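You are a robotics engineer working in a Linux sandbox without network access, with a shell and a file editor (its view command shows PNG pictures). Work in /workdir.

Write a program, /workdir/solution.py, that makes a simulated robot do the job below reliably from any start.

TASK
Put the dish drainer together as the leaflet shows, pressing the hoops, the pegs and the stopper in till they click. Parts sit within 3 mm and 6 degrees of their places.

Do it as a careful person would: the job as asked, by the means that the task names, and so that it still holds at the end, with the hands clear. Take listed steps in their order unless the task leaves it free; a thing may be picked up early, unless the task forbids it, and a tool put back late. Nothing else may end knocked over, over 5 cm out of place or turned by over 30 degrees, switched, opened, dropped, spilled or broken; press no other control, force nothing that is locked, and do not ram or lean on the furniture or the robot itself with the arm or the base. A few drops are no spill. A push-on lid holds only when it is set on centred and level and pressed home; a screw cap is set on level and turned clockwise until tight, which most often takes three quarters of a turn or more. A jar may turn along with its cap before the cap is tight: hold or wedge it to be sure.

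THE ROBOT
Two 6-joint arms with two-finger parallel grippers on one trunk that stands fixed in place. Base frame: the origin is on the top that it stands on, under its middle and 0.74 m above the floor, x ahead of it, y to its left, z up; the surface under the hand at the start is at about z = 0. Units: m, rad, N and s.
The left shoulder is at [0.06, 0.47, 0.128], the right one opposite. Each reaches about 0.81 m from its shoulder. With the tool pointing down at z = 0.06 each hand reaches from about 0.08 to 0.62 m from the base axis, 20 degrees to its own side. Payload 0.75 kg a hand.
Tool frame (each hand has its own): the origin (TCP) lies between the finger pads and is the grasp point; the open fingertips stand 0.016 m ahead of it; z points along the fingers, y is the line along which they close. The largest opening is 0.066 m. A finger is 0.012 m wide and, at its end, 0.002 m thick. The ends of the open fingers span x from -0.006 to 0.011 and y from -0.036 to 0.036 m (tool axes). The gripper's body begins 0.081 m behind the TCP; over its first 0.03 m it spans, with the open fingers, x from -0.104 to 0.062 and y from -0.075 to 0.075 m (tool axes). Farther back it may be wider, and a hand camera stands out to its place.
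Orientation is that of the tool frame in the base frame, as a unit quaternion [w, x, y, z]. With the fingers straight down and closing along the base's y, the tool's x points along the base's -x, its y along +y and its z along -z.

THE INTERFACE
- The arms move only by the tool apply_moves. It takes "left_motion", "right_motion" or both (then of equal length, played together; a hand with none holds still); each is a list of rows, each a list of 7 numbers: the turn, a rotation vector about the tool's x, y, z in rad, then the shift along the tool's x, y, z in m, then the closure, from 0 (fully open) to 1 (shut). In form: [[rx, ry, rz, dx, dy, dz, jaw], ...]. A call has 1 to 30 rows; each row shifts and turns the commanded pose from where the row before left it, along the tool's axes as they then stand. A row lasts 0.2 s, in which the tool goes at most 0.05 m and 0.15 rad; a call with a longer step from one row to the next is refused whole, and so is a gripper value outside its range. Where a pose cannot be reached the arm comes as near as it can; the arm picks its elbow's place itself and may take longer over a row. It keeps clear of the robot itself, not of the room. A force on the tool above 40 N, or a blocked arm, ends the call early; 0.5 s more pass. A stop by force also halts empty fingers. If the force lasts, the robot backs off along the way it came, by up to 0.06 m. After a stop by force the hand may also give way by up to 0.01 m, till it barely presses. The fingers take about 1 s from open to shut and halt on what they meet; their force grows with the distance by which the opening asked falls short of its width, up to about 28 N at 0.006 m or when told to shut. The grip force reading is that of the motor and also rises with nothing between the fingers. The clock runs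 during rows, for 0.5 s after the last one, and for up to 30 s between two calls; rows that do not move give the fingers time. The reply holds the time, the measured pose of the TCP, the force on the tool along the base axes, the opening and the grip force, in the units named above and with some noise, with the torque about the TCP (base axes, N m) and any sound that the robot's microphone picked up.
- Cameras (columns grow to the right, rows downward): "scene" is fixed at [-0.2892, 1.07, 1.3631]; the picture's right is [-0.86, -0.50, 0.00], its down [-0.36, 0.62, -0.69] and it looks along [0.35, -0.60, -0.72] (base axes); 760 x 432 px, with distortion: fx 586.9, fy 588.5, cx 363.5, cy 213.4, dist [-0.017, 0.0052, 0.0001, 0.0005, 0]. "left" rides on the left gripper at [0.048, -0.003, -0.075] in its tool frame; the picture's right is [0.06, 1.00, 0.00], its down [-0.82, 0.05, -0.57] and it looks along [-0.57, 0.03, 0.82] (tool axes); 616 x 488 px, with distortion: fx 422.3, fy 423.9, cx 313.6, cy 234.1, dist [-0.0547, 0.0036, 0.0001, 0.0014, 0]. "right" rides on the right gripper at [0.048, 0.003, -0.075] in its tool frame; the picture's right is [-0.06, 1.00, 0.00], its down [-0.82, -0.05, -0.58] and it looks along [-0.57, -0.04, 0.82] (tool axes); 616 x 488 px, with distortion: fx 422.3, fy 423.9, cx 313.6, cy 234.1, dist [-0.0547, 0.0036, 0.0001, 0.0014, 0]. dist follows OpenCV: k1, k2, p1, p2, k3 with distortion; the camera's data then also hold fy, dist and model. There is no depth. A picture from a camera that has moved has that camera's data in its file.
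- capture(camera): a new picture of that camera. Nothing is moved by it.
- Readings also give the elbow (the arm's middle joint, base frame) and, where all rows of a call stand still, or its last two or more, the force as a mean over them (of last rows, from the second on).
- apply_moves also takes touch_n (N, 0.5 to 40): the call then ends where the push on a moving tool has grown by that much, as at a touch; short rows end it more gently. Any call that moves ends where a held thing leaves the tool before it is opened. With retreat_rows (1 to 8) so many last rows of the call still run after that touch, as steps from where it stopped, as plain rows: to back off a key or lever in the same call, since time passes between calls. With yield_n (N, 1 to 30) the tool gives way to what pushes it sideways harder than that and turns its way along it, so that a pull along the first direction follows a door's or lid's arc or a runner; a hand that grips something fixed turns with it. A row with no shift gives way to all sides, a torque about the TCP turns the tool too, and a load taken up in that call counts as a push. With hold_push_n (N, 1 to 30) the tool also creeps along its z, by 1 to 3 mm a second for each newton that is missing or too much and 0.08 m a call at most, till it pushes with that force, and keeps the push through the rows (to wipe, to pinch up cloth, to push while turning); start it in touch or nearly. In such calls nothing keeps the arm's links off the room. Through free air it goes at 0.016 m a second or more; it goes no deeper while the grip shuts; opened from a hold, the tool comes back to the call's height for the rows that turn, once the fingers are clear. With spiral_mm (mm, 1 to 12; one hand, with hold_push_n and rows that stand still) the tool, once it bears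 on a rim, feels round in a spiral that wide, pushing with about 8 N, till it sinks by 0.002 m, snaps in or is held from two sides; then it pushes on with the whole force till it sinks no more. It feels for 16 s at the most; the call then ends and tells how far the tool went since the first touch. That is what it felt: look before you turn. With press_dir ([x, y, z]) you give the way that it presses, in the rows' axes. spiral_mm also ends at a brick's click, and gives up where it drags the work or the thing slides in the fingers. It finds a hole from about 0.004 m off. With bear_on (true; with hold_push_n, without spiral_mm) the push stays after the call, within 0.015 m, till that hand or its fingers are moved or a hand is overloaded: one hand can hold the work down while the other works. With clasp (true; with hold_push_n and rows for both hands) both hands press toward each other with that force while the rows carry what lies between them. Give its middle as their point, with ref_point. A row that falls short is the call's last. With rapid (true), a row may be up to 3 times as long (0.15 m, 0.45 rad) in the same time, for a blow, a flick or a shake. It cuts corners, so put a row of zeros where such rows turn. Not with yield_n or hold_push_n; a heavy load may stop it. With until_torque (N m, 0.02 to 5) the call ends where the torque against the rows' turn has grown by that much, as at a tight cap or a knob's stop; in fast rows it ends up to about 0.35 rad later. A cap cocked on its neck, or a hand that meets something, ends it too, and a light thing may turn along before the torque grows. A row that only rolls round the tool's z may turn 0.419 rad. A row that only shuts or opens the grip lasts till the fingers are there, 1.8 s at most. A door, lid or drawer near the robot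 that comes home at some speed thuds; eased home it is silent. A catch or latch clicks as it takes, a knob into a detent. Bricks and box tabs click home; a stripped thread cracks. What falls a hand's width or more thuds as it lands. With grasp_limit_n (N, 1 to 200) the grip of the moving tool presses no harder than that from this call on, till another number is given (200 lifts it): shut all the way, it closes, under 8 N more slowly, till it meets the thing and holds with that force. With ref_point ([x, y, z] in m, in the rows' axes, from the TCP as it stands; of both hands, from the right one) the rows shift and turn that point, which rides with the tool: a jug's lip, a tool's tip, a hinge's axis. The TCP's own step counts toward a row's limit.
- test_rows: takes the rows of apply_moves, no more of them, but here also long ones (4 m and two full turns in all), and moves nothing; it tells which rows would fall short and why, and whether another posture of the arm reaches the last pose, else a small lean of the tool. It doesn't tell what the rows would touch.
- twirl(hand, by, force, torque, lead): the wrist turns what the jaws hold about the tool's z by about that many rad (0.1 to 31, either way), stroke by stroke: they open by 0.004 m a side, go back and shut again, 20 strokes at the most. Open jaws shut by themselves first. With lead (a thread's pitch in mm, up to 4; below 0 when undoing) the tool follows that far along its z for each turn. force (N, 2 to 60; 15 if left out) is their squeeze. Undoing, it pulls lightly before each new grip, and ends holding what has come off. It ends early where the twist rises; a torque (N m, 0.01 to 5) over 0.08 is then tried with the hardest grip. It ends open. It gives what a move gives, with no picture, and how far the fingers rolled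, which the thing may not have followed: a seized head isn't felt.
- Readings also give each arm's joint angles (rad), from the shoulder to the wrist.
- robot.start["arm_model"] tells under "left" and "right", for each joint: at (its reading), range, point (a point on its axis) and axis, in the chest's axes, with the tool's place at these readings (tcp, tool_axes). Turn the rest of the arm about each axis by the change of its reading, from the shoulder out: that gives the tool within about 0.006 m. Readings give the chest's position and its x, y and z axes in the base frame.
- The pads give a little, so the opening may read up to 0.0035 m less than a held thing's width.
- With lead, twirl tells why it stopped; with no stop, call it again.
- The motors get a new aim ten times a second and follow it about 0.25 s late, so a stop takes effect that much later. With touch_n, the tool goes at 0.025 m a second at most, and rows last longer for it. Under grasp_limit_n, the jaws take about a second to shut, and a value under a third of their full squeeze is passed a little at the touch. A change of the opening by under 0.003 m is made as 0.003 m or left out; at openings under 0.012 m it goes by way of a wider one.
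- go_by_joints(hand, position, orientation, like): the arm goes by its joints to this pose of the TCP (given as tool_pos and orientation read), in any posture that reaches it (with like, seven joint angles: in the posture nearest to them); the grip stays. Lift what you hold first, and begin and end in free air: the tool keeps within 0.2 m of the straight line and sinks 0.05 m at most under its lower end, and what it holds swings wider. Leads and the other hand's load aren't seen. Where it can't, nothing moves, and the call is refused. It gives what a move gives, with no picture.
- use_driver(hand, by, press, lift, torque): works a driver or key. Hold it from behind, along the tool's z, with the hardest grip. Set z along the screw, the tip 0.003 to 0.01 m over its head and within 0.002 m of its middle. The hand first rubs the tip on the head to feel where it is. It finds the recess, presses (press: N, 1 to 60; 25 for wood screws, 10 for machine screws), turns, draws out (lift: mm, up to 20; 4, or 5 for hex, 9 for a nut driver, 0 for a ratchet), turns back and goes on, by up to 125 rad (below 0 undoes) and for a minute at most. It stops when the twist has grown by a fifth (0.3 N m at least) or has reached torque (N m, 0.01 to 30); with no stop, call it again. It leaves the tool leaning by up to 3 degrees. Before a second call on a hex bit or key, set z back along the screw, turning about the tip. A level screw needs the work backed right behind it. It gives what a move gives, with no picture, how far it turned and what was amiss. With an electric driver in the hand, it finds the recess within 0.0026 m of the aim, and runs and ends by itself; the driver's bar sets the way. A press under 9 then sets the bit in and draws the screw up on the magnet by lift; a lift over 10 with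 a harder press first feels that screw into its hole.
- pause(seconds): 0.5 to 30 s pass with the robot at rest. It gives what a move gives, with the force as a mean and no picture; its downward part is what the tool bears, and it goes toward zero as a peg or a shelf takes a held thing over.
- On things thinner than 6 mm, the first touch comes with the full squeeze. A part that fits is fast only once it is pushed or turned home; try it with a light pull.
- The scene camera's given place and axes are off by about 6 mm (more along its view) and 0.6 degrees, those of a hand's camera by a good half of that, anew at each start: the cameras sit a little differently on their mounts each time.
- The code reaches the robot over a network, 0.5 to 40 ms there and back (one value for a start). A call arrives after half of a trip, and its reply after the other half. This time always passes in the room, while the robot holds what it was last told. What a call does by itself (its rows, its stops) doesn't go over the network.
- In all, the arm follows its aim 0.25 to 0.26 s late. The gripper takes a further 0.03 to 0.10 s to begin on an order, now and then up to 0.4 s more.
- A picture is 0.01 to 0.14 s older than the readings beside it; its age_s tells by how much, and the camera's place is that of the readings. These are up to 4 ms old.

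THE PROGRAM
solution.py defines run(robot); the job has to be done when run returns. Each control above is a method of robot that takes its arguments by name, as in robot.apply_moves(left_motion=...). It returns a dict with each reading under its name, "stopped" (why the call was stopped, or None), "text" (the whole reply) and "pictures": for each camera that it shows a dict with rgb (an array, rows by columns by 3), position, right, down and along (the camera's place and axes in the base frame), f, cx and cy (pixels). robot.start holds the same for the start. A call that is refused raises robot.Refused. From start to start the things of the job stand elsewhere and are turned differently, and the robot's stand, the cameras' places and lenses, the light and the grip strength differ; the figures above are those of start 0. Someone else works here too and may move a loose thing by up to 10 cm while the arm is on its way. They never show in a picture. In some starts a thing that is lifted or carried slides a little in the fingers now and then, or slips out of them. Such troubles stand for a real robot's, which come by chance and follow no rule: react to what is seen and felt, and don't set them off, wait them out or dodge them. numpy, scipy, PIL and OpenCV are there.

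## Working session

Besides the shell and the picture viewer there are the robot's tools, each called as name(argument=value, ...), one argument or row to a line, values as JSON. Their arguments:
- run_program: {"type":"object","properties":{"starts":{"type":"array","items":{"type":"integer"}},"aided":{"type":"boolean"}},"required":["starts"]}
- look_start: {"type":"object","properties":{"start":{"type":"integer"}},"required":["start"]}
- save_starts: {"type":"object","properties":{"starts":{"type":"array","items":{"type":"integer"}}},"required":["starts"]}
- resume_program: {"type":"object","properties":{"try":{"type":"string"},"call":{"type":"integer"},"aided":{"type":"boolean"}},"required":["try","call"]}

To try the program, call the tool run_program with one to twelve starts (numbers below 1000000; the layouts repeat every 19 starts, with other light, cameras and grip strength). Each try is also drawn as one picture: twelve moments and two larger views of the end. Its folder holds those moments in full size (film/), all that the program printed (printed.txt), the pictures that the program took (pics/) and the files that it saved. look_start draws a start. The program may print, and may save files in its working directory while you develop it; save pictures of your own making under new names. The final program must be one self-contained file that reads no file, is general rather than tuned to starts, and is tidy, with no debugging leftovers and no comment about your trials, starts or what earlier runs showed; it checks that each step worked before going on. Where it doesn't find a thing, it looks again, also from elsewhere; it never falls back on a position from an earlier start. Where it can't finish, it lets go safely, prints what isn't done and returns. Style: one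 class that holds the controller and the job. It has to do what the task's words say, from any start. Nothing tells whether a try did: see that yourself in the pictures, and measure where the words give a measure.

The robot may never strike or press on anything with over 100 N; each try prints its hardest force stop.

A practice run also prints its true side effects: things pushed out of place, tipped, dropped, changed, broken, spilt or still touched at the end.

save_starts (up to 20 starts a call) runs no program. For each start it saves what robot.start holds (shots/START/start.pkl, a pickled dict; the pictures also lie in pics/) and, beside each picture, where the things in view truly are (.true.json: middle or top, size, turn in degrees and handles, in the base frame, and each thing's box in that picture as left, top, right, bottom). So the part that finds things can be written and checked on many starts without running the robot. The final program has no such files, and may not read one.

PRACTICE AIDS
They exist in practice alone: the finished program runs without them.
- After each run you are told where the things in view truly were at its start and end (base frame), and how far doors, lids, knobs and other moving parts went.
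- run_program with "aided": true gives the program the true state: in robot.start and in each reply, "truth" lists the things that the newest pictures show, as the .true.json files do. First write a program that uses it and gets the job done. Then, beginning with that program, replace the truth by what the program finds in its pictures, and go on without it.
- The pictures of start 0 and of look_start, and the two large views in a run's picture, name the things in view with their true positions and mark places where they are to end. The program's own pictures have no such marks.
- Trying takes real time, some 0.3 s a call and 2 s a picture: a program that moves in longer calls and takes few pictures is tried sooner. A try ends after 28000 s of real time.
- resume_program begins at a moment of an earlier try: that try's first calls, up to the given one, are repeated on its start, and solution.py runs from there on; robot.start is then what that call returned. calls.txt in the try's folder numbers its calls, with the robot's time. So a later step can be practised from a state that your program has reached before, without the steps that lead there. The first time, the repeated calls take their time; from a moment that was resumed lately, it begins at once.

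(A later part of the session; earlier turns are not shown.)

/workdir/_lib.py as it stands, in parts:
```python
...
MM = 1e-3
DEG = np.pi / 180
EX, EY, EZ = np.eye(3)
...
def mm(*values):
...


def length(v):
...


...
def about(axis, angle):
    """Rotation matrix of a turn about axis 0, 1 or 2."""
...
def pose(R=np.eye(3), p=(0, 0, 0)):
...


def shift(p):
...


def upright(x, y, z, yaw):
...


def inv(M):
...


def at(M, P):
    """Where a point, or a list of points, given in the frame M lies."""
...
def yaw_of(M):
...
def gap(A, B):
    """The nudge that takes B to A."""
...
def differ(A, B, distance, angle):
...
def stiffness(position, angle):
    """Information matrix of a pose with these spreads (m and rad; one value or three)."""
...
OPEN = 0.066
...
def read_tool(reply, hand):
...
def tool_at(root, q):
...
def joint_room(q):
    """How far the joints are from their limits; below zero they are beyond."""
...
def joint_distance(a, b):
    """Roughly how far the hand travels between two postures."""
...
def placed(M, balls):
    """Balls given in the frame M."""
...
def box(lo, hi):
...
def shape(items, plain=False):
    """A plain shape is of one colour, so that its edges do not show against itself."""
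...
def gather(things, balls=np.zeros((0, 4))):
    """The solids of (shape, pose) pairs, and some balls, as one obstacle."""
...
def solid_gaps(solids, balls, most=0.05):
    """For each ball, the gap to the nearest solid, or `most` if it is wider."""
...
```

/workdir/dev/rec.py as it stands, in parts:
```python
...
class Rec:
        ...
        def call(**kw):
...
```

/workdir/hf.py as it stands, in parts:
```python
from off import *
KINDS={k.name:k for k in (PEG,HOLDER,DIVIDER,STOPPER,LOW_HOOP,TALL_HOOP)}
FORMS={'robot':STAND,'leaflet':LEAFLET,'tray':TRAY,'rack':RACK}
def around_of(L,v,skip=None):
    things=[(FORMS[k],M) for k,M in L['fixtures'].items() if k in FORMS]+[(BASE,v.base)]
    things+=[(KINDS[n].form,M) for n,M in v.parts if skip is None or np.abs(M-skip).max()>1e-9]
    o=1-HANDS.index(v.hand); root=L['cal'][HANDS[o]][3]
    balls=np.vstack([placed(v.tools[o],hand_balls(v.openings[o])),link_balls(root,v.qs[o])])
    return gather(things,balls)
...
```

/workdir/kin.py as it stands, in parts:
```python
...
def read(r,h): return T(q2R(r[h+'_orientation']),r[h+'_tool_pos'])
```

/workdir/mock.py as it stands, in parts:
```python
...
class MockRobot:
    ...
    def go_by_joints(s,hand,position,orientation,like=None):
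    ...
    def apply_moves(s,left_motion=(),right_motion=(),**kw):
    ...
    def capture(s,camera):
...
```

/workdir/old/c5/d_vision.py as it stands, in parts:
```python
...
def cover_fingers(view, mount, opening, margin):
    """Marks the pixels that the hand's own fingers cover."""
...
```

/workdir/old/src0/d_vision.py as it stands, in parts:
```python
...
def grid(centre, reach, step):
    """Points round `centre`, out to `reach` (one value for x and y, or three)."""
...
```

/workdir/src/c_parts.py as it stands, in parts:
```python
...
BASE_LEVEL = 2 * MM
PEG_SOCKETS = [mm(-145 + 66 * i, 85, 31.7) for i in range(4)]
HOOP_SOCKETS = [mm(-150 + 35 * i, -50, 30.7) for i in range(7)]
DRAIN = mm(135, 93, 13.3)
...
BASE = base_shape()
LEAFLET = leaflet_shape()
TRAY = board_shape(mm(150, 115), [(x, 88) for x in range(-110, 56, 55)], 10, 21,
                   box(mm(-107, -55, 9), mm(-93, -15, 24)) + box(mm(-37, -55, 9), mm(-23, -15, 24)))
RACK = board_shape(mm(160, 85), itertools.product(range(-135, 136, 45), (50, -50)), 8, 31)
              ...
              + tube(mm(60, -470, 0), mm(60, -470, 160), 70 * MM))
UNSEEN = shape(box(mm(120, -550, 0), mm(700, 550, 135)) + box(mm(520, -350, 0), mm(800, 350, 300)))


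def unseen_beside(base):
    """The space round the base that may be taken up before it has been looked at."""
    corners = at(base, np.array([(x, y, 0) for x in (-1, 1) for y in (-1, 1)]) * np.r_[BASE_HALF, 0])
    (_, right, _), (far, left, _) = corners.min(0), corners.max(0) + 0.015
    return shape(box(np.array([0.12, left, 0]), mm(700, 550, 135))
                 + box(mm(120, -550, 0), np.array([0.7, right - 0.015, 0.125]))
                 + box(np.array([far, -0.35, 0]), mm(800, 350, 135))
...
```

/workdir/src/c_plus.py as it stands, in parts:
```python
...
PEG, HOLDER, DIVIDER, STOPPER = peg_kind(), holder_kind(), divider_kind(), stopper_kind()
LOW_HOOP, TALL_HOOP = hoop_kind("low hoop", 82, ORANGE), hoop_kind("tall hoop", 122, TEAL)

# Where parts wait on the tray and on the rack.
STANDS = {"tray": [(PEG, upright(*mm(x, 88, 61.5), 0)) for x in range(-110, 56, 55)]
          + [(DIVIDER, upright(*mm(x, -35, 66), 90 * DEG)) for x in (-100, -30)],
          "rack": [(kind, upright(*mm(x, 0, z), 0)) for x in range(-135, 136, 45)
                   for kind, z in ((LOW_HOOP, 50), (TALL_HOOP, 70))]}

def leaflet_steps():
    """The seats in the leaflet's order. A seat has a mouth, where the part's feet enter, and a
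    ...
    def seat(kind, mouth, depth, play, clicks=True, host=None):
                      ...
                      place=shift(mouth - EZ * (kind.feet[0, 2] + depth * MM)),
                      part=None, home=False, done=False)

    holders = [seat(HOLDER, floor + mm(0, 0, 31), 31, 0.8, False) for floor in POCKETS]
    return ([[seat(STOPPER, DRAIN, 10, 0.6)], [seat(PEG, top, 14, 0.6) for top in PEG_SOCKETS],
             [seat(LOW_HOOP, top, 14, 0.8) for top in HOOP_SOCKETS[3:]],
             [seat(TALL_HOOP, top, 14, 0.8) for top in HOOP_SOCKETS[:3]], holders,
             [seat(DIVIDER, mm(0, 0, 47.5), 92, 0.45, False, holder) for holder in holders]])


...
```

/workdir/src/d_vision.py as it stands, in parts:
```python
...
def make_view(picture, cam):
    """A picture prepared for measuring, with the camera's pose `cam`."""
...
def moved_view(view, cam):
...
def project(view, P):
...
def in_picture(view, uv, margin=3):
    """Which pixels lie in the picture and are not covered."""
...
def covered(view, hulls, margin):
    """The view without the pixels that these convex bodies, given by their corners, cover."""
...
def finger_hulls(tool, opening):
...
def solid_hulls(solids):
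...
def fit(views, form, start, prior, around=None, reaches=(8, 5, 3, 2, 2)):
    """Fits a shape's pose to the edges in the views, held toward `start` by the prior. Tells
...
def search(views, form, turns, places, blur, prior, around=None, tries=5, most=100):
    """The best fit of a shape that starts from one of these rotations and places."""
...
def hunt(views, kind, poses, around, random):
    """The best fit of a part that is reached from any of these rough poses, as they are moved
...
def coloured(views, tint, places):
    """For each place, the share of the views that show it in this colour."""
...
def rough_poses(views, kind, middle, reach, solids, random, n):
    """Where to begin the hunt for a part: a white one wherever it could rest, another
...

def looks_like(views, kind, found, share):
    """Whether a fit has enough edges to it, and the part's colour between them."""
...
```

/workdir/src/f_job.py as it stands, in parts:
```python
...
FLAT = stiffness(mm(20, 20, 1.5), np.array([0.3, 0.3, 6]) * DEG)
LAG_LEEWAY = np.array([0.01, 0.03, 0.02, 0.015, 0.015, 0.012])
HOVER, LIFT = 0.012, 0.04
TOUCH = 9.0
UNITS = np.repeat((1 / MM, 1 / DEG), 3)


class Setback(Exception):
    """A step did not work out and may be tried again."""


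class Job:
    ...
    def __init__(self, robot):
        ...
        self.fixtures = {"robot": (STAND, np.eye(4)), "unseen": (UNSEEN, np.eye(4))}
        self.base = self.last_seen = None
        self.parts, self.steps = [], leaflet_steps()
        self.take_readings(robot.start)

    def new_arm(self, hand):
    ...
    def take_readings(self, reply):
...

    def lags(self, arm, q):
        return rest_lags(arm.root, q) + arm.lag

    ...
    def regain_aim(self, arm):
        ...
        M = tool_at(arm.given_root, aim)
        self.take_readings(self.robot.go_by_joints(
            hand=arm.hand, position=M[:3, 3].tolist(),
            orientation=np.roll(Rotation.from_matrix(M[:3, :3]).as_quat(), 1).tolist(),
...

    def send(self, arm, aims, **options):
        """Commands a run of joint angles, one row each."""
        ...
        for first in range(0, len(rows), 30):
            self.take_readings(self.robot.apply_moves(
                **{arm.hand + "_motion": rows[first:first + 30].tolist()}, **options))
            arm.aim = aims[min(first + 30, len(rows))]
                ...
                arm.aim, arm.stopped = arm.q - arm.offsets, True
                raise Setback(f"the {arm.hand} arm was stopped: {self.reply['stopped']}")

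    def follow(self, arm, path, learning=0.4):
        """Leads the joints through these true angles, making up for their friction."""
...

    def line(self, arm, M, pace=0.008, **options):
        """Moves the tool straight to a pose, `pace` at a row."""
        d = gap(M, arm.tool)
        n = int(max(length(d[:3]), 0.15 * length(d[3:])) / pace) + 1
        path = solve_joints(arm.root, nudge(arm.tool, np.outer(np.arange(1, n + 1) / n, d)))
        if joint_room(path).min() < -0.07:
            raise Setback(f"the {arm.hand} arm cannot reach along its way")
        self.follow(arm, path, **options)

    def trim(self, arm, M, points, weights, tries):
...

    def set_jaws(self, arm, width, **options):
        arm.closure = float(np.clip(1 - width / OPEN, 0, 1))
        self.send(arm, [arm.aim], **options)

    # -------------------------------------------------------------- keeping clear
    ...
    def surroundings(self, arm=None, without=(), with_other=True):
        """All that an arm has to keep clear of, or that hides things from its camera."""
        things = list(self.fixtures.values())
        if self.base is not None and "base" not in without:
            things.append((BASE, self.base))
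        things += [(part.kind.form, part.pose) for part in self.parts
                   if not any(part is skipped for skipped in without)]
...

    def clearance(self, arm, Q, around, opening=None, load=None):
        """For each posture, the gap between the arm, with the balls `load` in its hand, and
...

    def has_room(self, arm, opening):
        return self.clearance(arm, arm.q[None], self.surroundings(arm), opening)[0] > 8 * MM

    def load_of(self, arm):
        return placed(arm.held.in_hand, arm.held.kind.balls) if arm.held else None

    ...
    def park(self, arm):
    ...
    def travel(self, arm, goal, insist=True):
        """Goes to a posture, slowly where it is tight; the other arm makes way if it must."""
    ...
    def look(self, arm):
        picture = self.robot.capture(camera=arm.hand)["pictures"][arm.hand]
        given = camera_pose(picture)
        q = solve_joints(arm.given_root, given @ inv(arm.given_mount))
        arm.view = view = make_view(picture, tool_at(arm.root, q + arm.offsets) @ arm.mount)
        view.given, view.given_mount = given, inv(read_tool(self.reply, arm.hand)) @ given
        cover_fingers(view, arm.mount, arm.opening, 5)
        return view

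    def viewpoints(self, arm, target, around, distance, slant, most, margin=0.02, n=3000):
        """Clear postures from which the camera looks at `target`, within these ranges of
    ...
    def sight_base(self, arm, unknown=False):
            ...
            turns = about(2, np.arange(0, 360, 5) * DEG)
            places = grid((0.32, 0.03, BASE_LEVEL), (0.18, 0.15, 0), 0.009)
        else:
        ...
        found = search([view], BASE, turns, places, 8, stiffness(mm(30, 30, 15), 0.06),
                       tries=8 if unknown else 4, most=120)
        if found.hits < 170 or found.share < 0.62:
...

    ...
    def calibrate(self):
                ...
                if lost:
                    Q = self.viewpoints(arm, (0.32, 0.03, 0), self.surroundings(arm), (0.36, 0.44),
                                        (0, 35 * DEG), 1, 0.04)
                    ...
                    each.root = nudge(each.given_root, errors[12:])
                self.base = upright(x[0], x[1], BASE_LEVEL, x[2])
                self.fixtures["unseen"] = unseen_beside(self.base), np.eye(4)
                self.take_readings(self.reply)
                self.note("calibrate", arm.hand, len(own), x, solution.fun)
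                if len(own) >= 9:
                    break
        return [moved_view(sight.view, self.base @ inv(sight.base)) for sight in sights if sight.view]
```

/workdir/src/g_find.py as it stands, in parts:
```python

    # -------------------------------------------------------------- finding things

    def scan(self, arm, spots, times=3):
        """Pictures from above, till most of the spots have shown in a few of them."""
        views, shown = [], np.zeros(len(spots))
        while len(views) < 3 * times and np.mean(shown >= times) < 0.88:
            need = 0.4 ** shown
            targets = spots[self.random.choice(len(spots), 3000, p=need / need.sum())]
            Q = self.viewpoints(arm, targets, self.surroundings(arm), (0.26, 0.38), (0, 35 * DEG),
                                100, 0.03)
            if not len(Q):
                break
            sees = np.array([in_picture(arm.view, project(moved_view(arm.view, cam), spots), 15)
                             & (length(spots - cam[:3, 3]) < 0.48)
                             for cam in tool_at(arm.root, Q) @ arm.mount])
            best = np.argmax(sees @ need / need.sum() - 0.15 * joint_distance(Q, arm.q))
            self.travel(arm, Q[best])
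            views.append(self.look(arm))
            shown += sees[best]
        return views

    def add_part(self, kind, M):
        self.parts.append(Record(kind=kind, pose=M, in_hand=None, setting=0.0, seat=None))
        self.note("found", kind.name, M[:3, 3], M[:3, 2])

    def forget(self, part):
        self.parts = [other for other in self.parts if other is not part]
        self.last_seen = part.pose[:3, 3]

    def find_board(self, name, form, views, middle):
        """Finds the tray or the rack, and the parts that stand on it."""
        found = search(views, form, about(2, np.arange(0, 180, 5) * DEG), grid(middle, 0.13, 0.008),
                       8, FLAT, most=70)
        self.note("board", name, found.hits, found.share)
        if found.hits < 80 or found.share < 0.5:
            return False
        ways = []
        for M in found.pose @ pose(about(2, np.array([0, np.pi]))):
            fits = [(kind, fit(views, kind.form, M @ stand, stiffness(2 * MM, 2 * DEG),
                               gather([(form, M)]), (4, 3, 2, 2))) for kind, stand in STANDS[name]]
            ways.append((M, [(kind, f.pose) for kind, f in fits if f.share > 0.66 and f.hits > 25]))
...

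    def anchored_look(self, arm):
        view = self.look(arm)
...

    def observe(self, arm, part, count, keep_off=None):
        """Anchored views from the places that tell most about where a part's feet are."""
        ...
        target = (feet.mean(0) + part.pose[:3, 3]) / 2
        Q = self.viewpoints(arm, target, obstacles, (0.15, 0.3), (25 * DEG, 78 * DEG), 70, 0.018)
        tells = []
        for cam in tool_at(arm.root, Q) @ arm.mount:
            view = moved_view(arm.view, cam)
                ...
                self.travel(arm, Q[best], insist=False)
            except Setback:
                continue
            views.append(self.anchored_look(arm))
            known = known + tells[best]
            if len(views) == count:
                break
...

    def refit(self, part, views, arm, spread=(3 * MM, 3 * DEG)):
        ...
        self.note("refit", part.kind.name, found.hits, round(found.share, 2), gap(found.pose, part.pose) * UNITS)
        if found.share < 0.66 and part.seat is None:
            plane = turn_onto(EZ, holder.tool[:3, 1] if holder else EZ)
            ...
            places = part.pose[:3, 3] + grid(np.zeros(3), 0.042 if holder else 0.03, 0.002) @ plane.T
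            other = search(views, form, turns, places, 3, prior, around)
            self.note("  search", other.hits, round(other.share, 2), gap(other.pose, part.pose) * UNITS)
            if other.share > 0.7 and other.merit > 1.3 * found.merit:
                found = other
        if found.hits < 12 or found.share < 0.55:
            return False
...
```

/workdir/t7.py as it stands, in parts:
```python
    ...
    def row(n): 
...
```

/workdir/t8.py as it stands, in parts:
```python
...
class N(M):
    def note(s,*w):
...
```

```bash
cd /workdir; python3 - <<'E'
p='src/d_vision.py'; s=open(p).read()
old=s[s.index('def looks_like'):]
s=s.replace(old,'''def believable(views, kind, found, around, hits, share):
    """Whether a fit has enough edges, is not sunk in other things and, unless the part is
    hollow, has its colour."""
    sunk = solid_gaps(around, placed(found.pose, kind.balls)) < -4 * MM
    body = at(found.pose, (kind.patch + kind.patch.mean(0)) / 2)
    return (found.hits > hits and found.share > share and sunk.mean() < 0.4
            and (kind is HOLDER or coloured(views, kind.tint, body).mean() > 0.55))
''')
open(p,'w').write(s)

p='src/c_parts.py'; s=open(p).read()
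s=s.replace('''def unseen_beside(base):''','''FORMS = {"base": BASE, "tray": TRAY, "rack": RACK}


def unseen_beside(base):''').replace('''UNSEEN = shape(box(mm(120, -550, 0), mm(700, 550, 135)) + box(mm(520, -350, 0), mm(800, 350, 300)))


FORMS''','''UNSEEN = shape(box(mm(120, -550, 0), mm(700, 550, 135)) + box(mm(520, -350, 0), mm(800, 350, 300)))
FORMS''')
open(p,'w').write(s)

p='src/c_plus.py'; s=open(p).read()
s=s.replace("part=None, home=False, done=False)","part=None, home=False, presses=0, done=False)")
s=s.replace('''    return ([[seat(STOPPER, DRAIN, 10, 0.6)], [seat(PEG, top, 14, 0.6) for top in PEG_SOCKETS],
             [seat(LOW_HOOP, top, 14, 0.8) for top in HOOP_SOCKETS[3:]],
             [seat(TALL_HOOP, top, 14, 0.8) for top in HOOP_SOCKETS[:3]], holders,
             [seat(DIVIDER, mm(0, 0, 47.5), 92, 0.45, False, holder) for holder in holders]])''',
'''    return ([seat(STOPPER, DRAIN, 10, 0.6)] + [seat(PEG, top, 14, 0.6) for top in PEG_SOCKETS]
            + [seat(LOW_HOOP, top, 14, 0.8) for top in HOOP_SOCKETS[3:]]
            + [seat(TALL_HOOP, top, 14, 0.8) for top in HOOP_SOCKETS[:3]] + holders
            + [seat(DIVIDER, mm(0, 0, 47.5), 92, 0.45, False, holder) for holder in holders])''').replace("def leaflet_steps","def leaflet_seats")
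open(p,'w').write(s)

p='src/f_job.py'; s=open(p).read()
s=s.replace("HOVER, LIFT = 0.012, 0.04","HOVER, LIFT = 0.016, 0.04")
s=s.replace('''class Setback(Exception):
    """A step did not work out and may be tried again."""
''','''MIDDLES = {"base": mm(320, 30, 0), "tray": mm(360, -320, 0), "rack": mm(360, 360, 0)}
CORNERS = [mm(x, y, 0) for x in (180, 500) for y in (-450, -200, 30, 250, 480)]


class Setback(Exception):
    """A step did not work out and may be tried again, after a new look round `place`, if any."""

    def __init__(self, reason, place=None):
        super().__init__(reason)
        self.place = place
''').replace('''UNITS = np.repeat((1 / MM, 1 / DEG), 3)


MIDDLES''','''UNITS = np.repeat((1 / MM, 1 / DEG), 3)
MIDDLES''')
s=s.replace('''        self.base = self.last_seen = None
        self.parts, self.steps = [], leaflet_steps()
        self.take_readings(robot.start)
''','''        self.parts, self.seats, self.clicks = [], leaflet_seats(), 0
        self.take_readings(robot.start)

    @property
    def base(self):
        return self.fixtures["base"][1]
''')
s=s.replace('''    def lags(self, arm, q):''','''    def call(self, control, **arguments):
        try:
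            reply = getattr(self.robot, control)(**arguments)
        except self.robot.Refused as refusal:
            raise Setback(f"{control} was refused: {refusal}") from refusal
        self.clicks += "snap" in str(reply.get("heard"))
        return reply

    def lags(self, arm, q):''')
s=s.replace('''self.take_readings(self.robot.go_by_joints(
            hand=arm.hand,''','''self.take_readings(self.call(
            "go_by_joints", hand=arm.hand,''')
s=s.replace('''self.take_readings(self.robot.apply_moves(
                **{arm.hand''','''self.take_readings(self.call(
                "apply_moves", **{arm.hand''')
s=s.replace('''raise Setback(f"the {arm.hand} arm was stopped: {self.reply['stopped']}")''','''raise Setback(f"the {arm.hand} arm was stopped: {self.reply['stopped']}", arm.tool[:3, 3])''')
s=s.replace('''    def line(self, arm, M, pace=0.008, **options):
        """Moves the tool straight to a pose, `pace` at a row."""
''','''    def line(self, arm, M, pace, all_the_way=True, learning=0.4):
        """Moves the tool straight to a pose, `pace` at a row, or else as far as it can reach."""
''').replace('''        if joint_room(path).min() < -0.07:
            raise Setback(f"the {arm.hand} arm cannot reach along its way")
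        self.follow(arm, path, **options)
''','''        within = np.minimum.accumulate(joint_room(path)) > -0.07
        if all_the_way and not within.all():
            raise Setback(f"the {arm.hand} arm cannot reach along its way")
        if within.any():
            self.follow(arm, path[within], learning)

    def lift(self, arm, height):
        self.line(arm, shift(height * EZ) @ arm.tool, 0.006, all_the_way=False)
''')
s=s.replace('''    def set_jaws(self, arm, width, **options):
        arm.closure = float(np.clip(1 - width / OPEN, 0, 1))
        self.send(arm, [arm.aim], **options)
''','''    def set_jaws(self, arm, width):
        closure = float(np.clip(1 - width / OPEN, 0, 1))
        if closure != arm.closure:
            arm.closure = closure
            self.send(arm, [arm.aim])

    def open_up(self, arm):
        """Opens the fingers, so that they hide less from the camera, if there is room."""
        if self.clearance(arm, arm.q[None], self.surroundings(arm), OPEN)[0] > 8 * MM:
            self.set_jaws(arm, OPEN)
''')
s=s.replace("    def send(self, arm, aims, **options):","    def send(self, arm, aims):").replace(".tolist()}, **options))",".tolist()}))")
old=s[s.index('    def has_room'):s.index('    def load_of')]; s=s.replace(old,'')
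s=s.replace('''        things = list(self.fixtures.values())
        if self.base is not None and "base" not in without:
            things.append((BASE, self.base))
''','''        things = [thing for name, thing in self.fixtures.items()
                  if not any(name is skipped for skipped in without)]
''').replace("if not any(name is skipped for skipped in without)]","if name not in [skipped for skipped in without if isinstance(skipped, str)]]")
s=s.replace('''        picture = self.robot.capture(camera=arm.hand)["pictures"][arm.hand]''','''        picture = self.call("capture", camera=arm.hand)["pictures"][arm.hand]''')
s=s.replace('''        arm.view = view = make_view(picture, tool_at(arm.root, q + arm.offsets) @ arm.mount)
        view.given, view.given_mount = given, inv(read_tool(self.reply, arm.hand)) @ given
        cover_fingers(view, arm.mount, arm.opening, 5)
        return view
''','''        tool = tool_at(arm.root, q + arm.offsets)
        arm.view = view = covered(make_view(picture, tool @ arm.mount), finger_hulls(tool, arm.opening), 5)
        view.given, view.given_mount = given, inv(read_tool(self.reply, arm.hand)) @ given
        return view
''')
s=s.replace("places = grid((0.32, 0.03, BASE_LEVEL), (0.18, 0.15, 0), 0.009)",'places = grid(MIDDLES["base"] + BASE_LEVEL * EZ, (0.18, 0.15, 0), 0.009)')
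s=s.replace("tries=8 if unknown else 4, most=120)","tries=8 if unknown else 4, most=200)")
s=s.replace('''self.viewpoints(arm, (0.32, 0.03, 0), self''','''self.viewpoints(arm, MIDDLES["base"], self''')
s=s.replace('''                self.base = upright(x[0], x[1], BASE_LEVEL, x[2])
''','''                self.fixtures["base"] = BASE, upright(x[0], x[1], BASE_LEVEL, x[2])
''')
s=s.replace('''                if len(own) >= 9:
                    break
''','''                if len(own) >= 9:
                    break
            if sum(sight.arm is arm for sight in sights) < 5:
                raise Setback(f"the base does not show to the {arm.hand} camera")
''')
open(p,'w').write(s)

p='src/g_find.py'; s=open(p).read()
head='''
    # -------------------------------------------------------------- finding things

    def scan(self, arm, middle, reach, times):
        """Pictures from above, till most of a stretch of the table has shown in a few of them."""
        spots = grid(middle * (1, 1, 0) + mm(0, 0, 50), reach, 0.02)
        views, shown = [], np.zeros(len(spots))
        while len(views) < 3 * times and np.mean(shown >= times) < 0.88:
            need = 0.4 ** shown
            targets = spots[self.random.choice(len(spots), 3000, p=need / need.sum())]
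            Q = self.viewpoints(arm, targets, self.surroundings(arm), (0.26, 0.38), (0, 35 * DEG),
                                100, 0.03)
            if not len(Q):
                break
            sees = np.array([in_picture(arm.view, project(moved_view(arm.view, cam), spots), 15)
                             & (length(spots - cam[:3, 3]) < 0.48)
                             for cam in tool_at(arm.root, Q) @ arm.mount])
            best = np.argmax(sees @ need / need.sum() - 0.15 * joint_distance(Q, arm.q))
            self.travel(arm, Q[best])
            views.append(self.look(arm))
            shown += sees[best]
        return views

    def free_arm_at(self, place):
        """The empty hand that is best placed to look at a place; the other makes way."""
        arm = self.left if place[1] > 0 else self.right
        arm = arm.other if arm.held else arm
        self.park(arm.other)
        self.open_up(arm)
        return arm

    def add_part(self, kind, M):
        part = Record(kind=kind, pose=M, seat=None, in_hand=None, width=0.0, setting=0.0)
        self.parts.append(part)
        self.note("found", kind.name, M[:3, 3] / MM, M[:3, 2])
        return part

    def forget(self, part):
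        self.parts = [other for other in self.parts if other is not part]

    def lacking(self, kind):
        """How many parts of a kind are not known to be anywhere."""
        return sum(seat.kind is kind for seat in self.seats) - sum(part.kind is kind for part in self.parts)

    def loose(self, kind):
        return [part for part in self.parts if part.kind is kind and part.seat is None]

    def find_board(self, name, views):
        """Finds the tray or the rack, the way round that leaves most parts in their stands."""
        found = search(views, FORMS[name], about(2, np.arange(0, 180, 5) * DEG),
                       grid(MIDDLES[name], 0.13, 0.008), 8, FLAT, most=140)
        self.note("board", name, found.hits, found.share)
        if found.hits > 80 and found.share > 0.5:
            ways = found.pose @ pose(about(2, np.array([0, np.pi])))
            self.fixtures[name] = FORMS[name], max(ways, key=lambda M: len(self.standing(views, name, M)))

    def follow_fixture(self, name, views):
        """Takes note if the views show that the base, the tray or the rack has moved."""
        (form, M), around = self.fixtures[name], self.surroundings(without=[name])
        found = fit(views, form, M, FLAT, around)
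        self.note("fixture", name, found.shown, round(found.share, 2), gap(found.pose, M) * UNITS)
        if found.shown > 200 and found.share < 0.5:
            found = search(views, form, about(2, yaw_of(M) + np.arange(-40, 41, 4) * DEG),
                           grid(M[:3, 3], 0.12, 0.008), 8, FLAT, around, most=140)
        if found.hits > 200 and found.share > 0.6 and differ(found.pose, M, 2 * MM, 0.7 * DEG):
            moved = upright(*found.pose[:2, 3], M[2, 3], yaw_of(found.pose))
            self.note("MOVED", name, gap(moved, M) * UNITS)
            self.fixtures[name] = form, moved
            for part in self.parts:
                if name == "base" and part.seat:
                    part.pose = moved @ inv(M) @ part.pose

    def standing(self, views, name, M):
        """The parts that the views show in their stands on a board at pose M."""
        fits = [(kind, fit(views, kind.form, M @ stand, stiffness(2 * MM, 2 * DEG),
                           gather([(FORMS[name], M)]), (4, 3, 2, 2))) for kind, stand in STANDS[name]]
        return [(kind, found.pose) for kind, found in fits
                if believable(views, kind, found, gather([]), 40, 0.7)]

    def hunt_for(self, kind, views, middle, reach, share, seeds=np.zeros((0, 4, 4))):
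        """The pose of a part that is not yet known and lies anyhow within reach, or None."""
        known = solid_hulls(gather((part.kind.form, part.pose) for part in self.parts))
        views, around = [covered(view, known, 2) for view in views], self.surroundings()
        poses = rough_poses(views, kind, middle, reach, around, self.random, int(2e4 + 3e6 * reach ** 2))
        found = hunt(views, kind, np.concatenate([seeds, poses]), around, self.random)
        self.note("hunt", kind.name, found.hits, round(found.share, 2), found.pose[:3, 3] / MM)
        return found.pose if believable(views, kind, found, around, 60, share) else None

    def find_parts(self, views, middle, reach):
        """Looks in the views for the parts that are lacking, and again from nearer by at those
        that are not in their stands."""
        for name in STANDS.keys() & self.fixtures.keys():
            for kind, M in self.standing(views, name, self.fixtures[name][1]):
                if self.lacking(kind) and all(length(part.pose[:2, 3] - M[:2, 3]) > 0.015 for part in self.parts):
                    self.add_part(kind, M)
        likely = []
        for kind in KINDS:
            while self.lacking(kind):
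                M = self.hunt_for(kind, views, middle, reach, 0.58)
                if M is None:
                    break
                likely.append(self.add_part(kind, M))
        for part in likely:
            place = part.pose[:3, 3]
            near = self.observe(self.free_arm_at(place), part, 3, slant=(5 * DEG, 55 * DEG))
            self.forget(part)
            M = self.hunt_for(part.kind, near + views, place, 0.03, 0.7, part.pose[None])
            if M is not None:
                self.add_part(part.kind, M)

    def survey(self, views):
        """Finds the leaflet, the tray, the rack and the parts."""
        found = search(views, LEAFLET, about(2, np.arange(-12, 13, 2) * DEG),
                       grid((0.53, 0.04, 0), (0.1, 0.12, 0), 0.006), 6, FLAT, most=120)
        self.note("leaflet", found.hits, found.share, found.pose[:3, 3])
        self.fixtures["leaflet"] = LEAFLET, found.pose
        for arm, name in ((self.left, "rack"), (self.right, "tray")):
            views = []
            for _ in range(3):
                if name not in self.fixtures:
                    views += self.scan(arm, MIDDLES[name], (0.2, 0.16, 0), 3)
                    self.find_board(name, views)
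            if name in self.fixtures:
                for kind, M in self.standing(views, name, self.fixtures[name][1]):
                    if self.lacking(kind):
                        self.add_part(kind, M)
            self.park(arm)
        del self.fixtures["unseen"]
        self.find_parts(views, MIDDLES["tray"], 0.23)

    def take_stock(self, place):
        """Looks over the table round a place and brings what is known of it up to date."""
        place = np.clip(place, mm(140, -480, 0), mm(520, 520, 0))
        self.fixtures["unseen"] = shape(box(mm(-150, -150, 0), mm(150, 150, 110))), shift(place)
        try:
            arm = self.free_arm_at(place)
            views = self.scan(arm, place, 0.14, 4)
        finally:
            del self.fixtures["unseen"]
        if not views:
            return
        for name in FORMS.keys() & self.fixtures.keys():
            self.follow_fixture(name, views)
        for part in list(self.parts):
            if part is not arm.other.held and length(part.pose[:2, 3] - place[:2]) < 0.22:
                found = fit(views, part.kind.form, part.pose, stiffness(3 * MM, 3 * DEG),
                            self.surroundings(arm, [part]))
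                self.note("stock", part.kind.name, found.shown, round(found.share, 2), gap(found.pose, part.pose) * UNITS)
                if found.shown > 50 and part.seat and (found.share < 0.6 or differ(found.pose, part.pose, 2.5 * MM, 4 * DEG)):
                    part.seat.done = False
                elif found.shown > 50 and found.share < 0.66:
                    self.forget(part)
                elif found.hits > 80 and not part.seat:
                    part.pose = found.pose
        self.find_parts(views, place, 0.18)

    def seek(self, kind):
        """Looks all over the table till a loose part of this kind is known."""
        first = MIDDLES["rack" if kind is LOW_HOOP or kind is TALL_HOOP else "tray"]
        for place in sorted([*MIDDLES.values(), *CORNERS], key=lambda place: length(place - first)):
            if self.loose(kind):
                return
            self.take_stock(place)
        if not self.loose(kind):
            raise DeadEnd(f"no {kind.name} is to be seen")

    def anchor(self, view, form, M, around, prior, least):
        """Places a view's camera by what it shows of a thing that is known to be at pose M,
        and notes if it plainly is not there."""
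        found = fit([view], form, M, prior, around, (5, 3, 2, 2))
        self.note("anchor", found.hits, round(found.share, 2), gap(found.pose, M) * UNITS)
        view.astray = found.shown > 2 * least and found.share < 0.42
        if found.hits > least and found.share > 0.52:
            view.cam = M @ inv(found.pose) @ view.cam

'''
s=head+s[s.index('    def anchored_look'):]
s=s.replace("def observe(self, arm, part, count, keep_off=None):","def observe(self, arm, part, count, keep_off=None, slant=(25 * DEG, 78 * DEG)):")
s=s.replace("(0.15, 0.3), (25 * DEG, 78 * DEG), 70, 0.018)","(0.15, 0.3), slant, 70, 0.018)")
s=s.replace('''            except Setback:
                continue
            views.append''','''            except Setback:
                if arm.stopped:
                    raise
                continue
            views.append''')
s=s.replace('''            other = search(views, form, turns, places, 3, prior, around)''','''            other = search(views, form, turns, places, 3, prior, around)''')
s=s.replace('''        if found.share < 0.66 and part.seat is None:''','''        if found.share < 0.7 and part.seat is None and views:''')
s=s.replace("if other.share > 0.7 and other.merit > 1.3 * found.merit:","if other.share > 0.72 and other.hits > 20 and other.merit > 1.3 * found.merit:")
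s=s.replace("if found.hits < 12 or found.share < 0.55:","if found.hits < 8 or found.share < 0.55:")
s=s.replace('''        tells = []
        for cam in tool_at(arm.root, Q) @ arm.mount:''','''        tells = []
        for cam in tool_at(arm.root, Q) @ arm.mount if len(Q) else ():''')
open(p,'w').write(s)

p='src/f_job.py'; s=open(p).read()
s=s.replace('''        self.place = place
''','''        self.place = place


class DeadEnd(Setback):
    """Trying again will not help while things stand as they do."""
''')
open(p,'w').write(s)
p='src/c_plus.py'; s=open(p).read()
s=s.replace('''
# Where parts wait''','''KINDS = HOLDER, STOPPER, TALL_HOOP, LOW_HOOP, DIVIDER, PEG

# Where parts wait''')
open(p,'w').write(s)
E
sed -i 's/^KINDS={k.name/KINDLIST=KINDS; KN={k.name/; s/KINDS\[/KN[/g; s/^FORMS={/FM={/; s/FORMS\[k\]/FM[k]/; s/if k in FORMS/if k in FM/' hf.py; sed -i 's/KINDS\[/KN[/g' fd.py; cat mock.py; cat t8.py
```

```text
from off import *
class MockRobot:
    Refused=RuntimeError
    def __init__(s,k):
        s.start=pickle.load(open(f'shots/{k}/start.pkl','rb')); s.M={h:read_tool(s.start,h) for h in HANDS}; s.o={h:OPEN for h in HANDS}; s.n=0; s.rows=0
    def reply(s):
        r=dict(stopped=None,text='',t=0); s.n+=1
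        for h in HANDS:
            r[h+'_tool_pos']=s.M[h][:3,3]; r[h+'_orientation']=np.roll(Rotation.from_matrix(s.M[h][:3,:3]).as_quat(),1); r[h+'_opening']=s.o[h]; r[h+'_joint angles']=[0]*7; r[h+'_finger_force']=0; r[h+'_wrist_force']=[0,0,0]
        return r
    def go_by_joints(s,hand,position,orientation,like=None):
        s.M[hand]=pose(Rotation.from_quat(np.roll(orientation,-1)).as_matrix(),position); return s.reply()
    def apply_moves(s,left_motion=(),right_motion=(),**kw):
        for h,rows in zip(HANDS,(left_motion,right_motion)):
            for r in rows:
                assert length(np.array(r[:3]))<=.15 and length(np.array(r[3:6]))<=.05
                s.M[h]=s.M[h]@pose(rot(r[:3]),r[3:6]); s.o[h]=OPEN*(1-r[6]); s.rows+=1
        return s.reply()
    def capture(s,camera):
        p=dict(s.start['pictures'][camera]); C=s.M[camera]@inv(read_tool(s.start,camera))@camera_pose(p)
        p.update(position=C[:3,3],right=C[:3,0],down=C[:3,1],along=C[:3,2]); s.n+=1; return dict(pictures={camera:p})
from t7 import *
LAG_BY_LEVER*=0
class N(M):
    def note(s,*w):
        if w[0] in('pick','pass','fingertips','blocked','check'): print(s.robot.n,*w)
    def anchor(s,*a): pass
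    def look(s,arm): return moved_view(arm.view,arm.tool@arm.mount)
    def press_home(s,seat):
        s.w=0
        try: super().press_home(seat)
        except Setback: seat.home=True
    def press(s,arm,*a):
        if arm.held: s.line(arm,s.tool_over(arm,s.now,0))
        return False
for k in map(int,sys.argv[1:]):
    job=setup(k,N); S=job.steps; t=time.time()
    for seat in (S[0][0],S[1][3],S[2][0],S[4][0],S[5][0]):
        job.now=seat; job.fill(seat); print('done',seat.kind.name,job.robot.n,time.time()-t)
```

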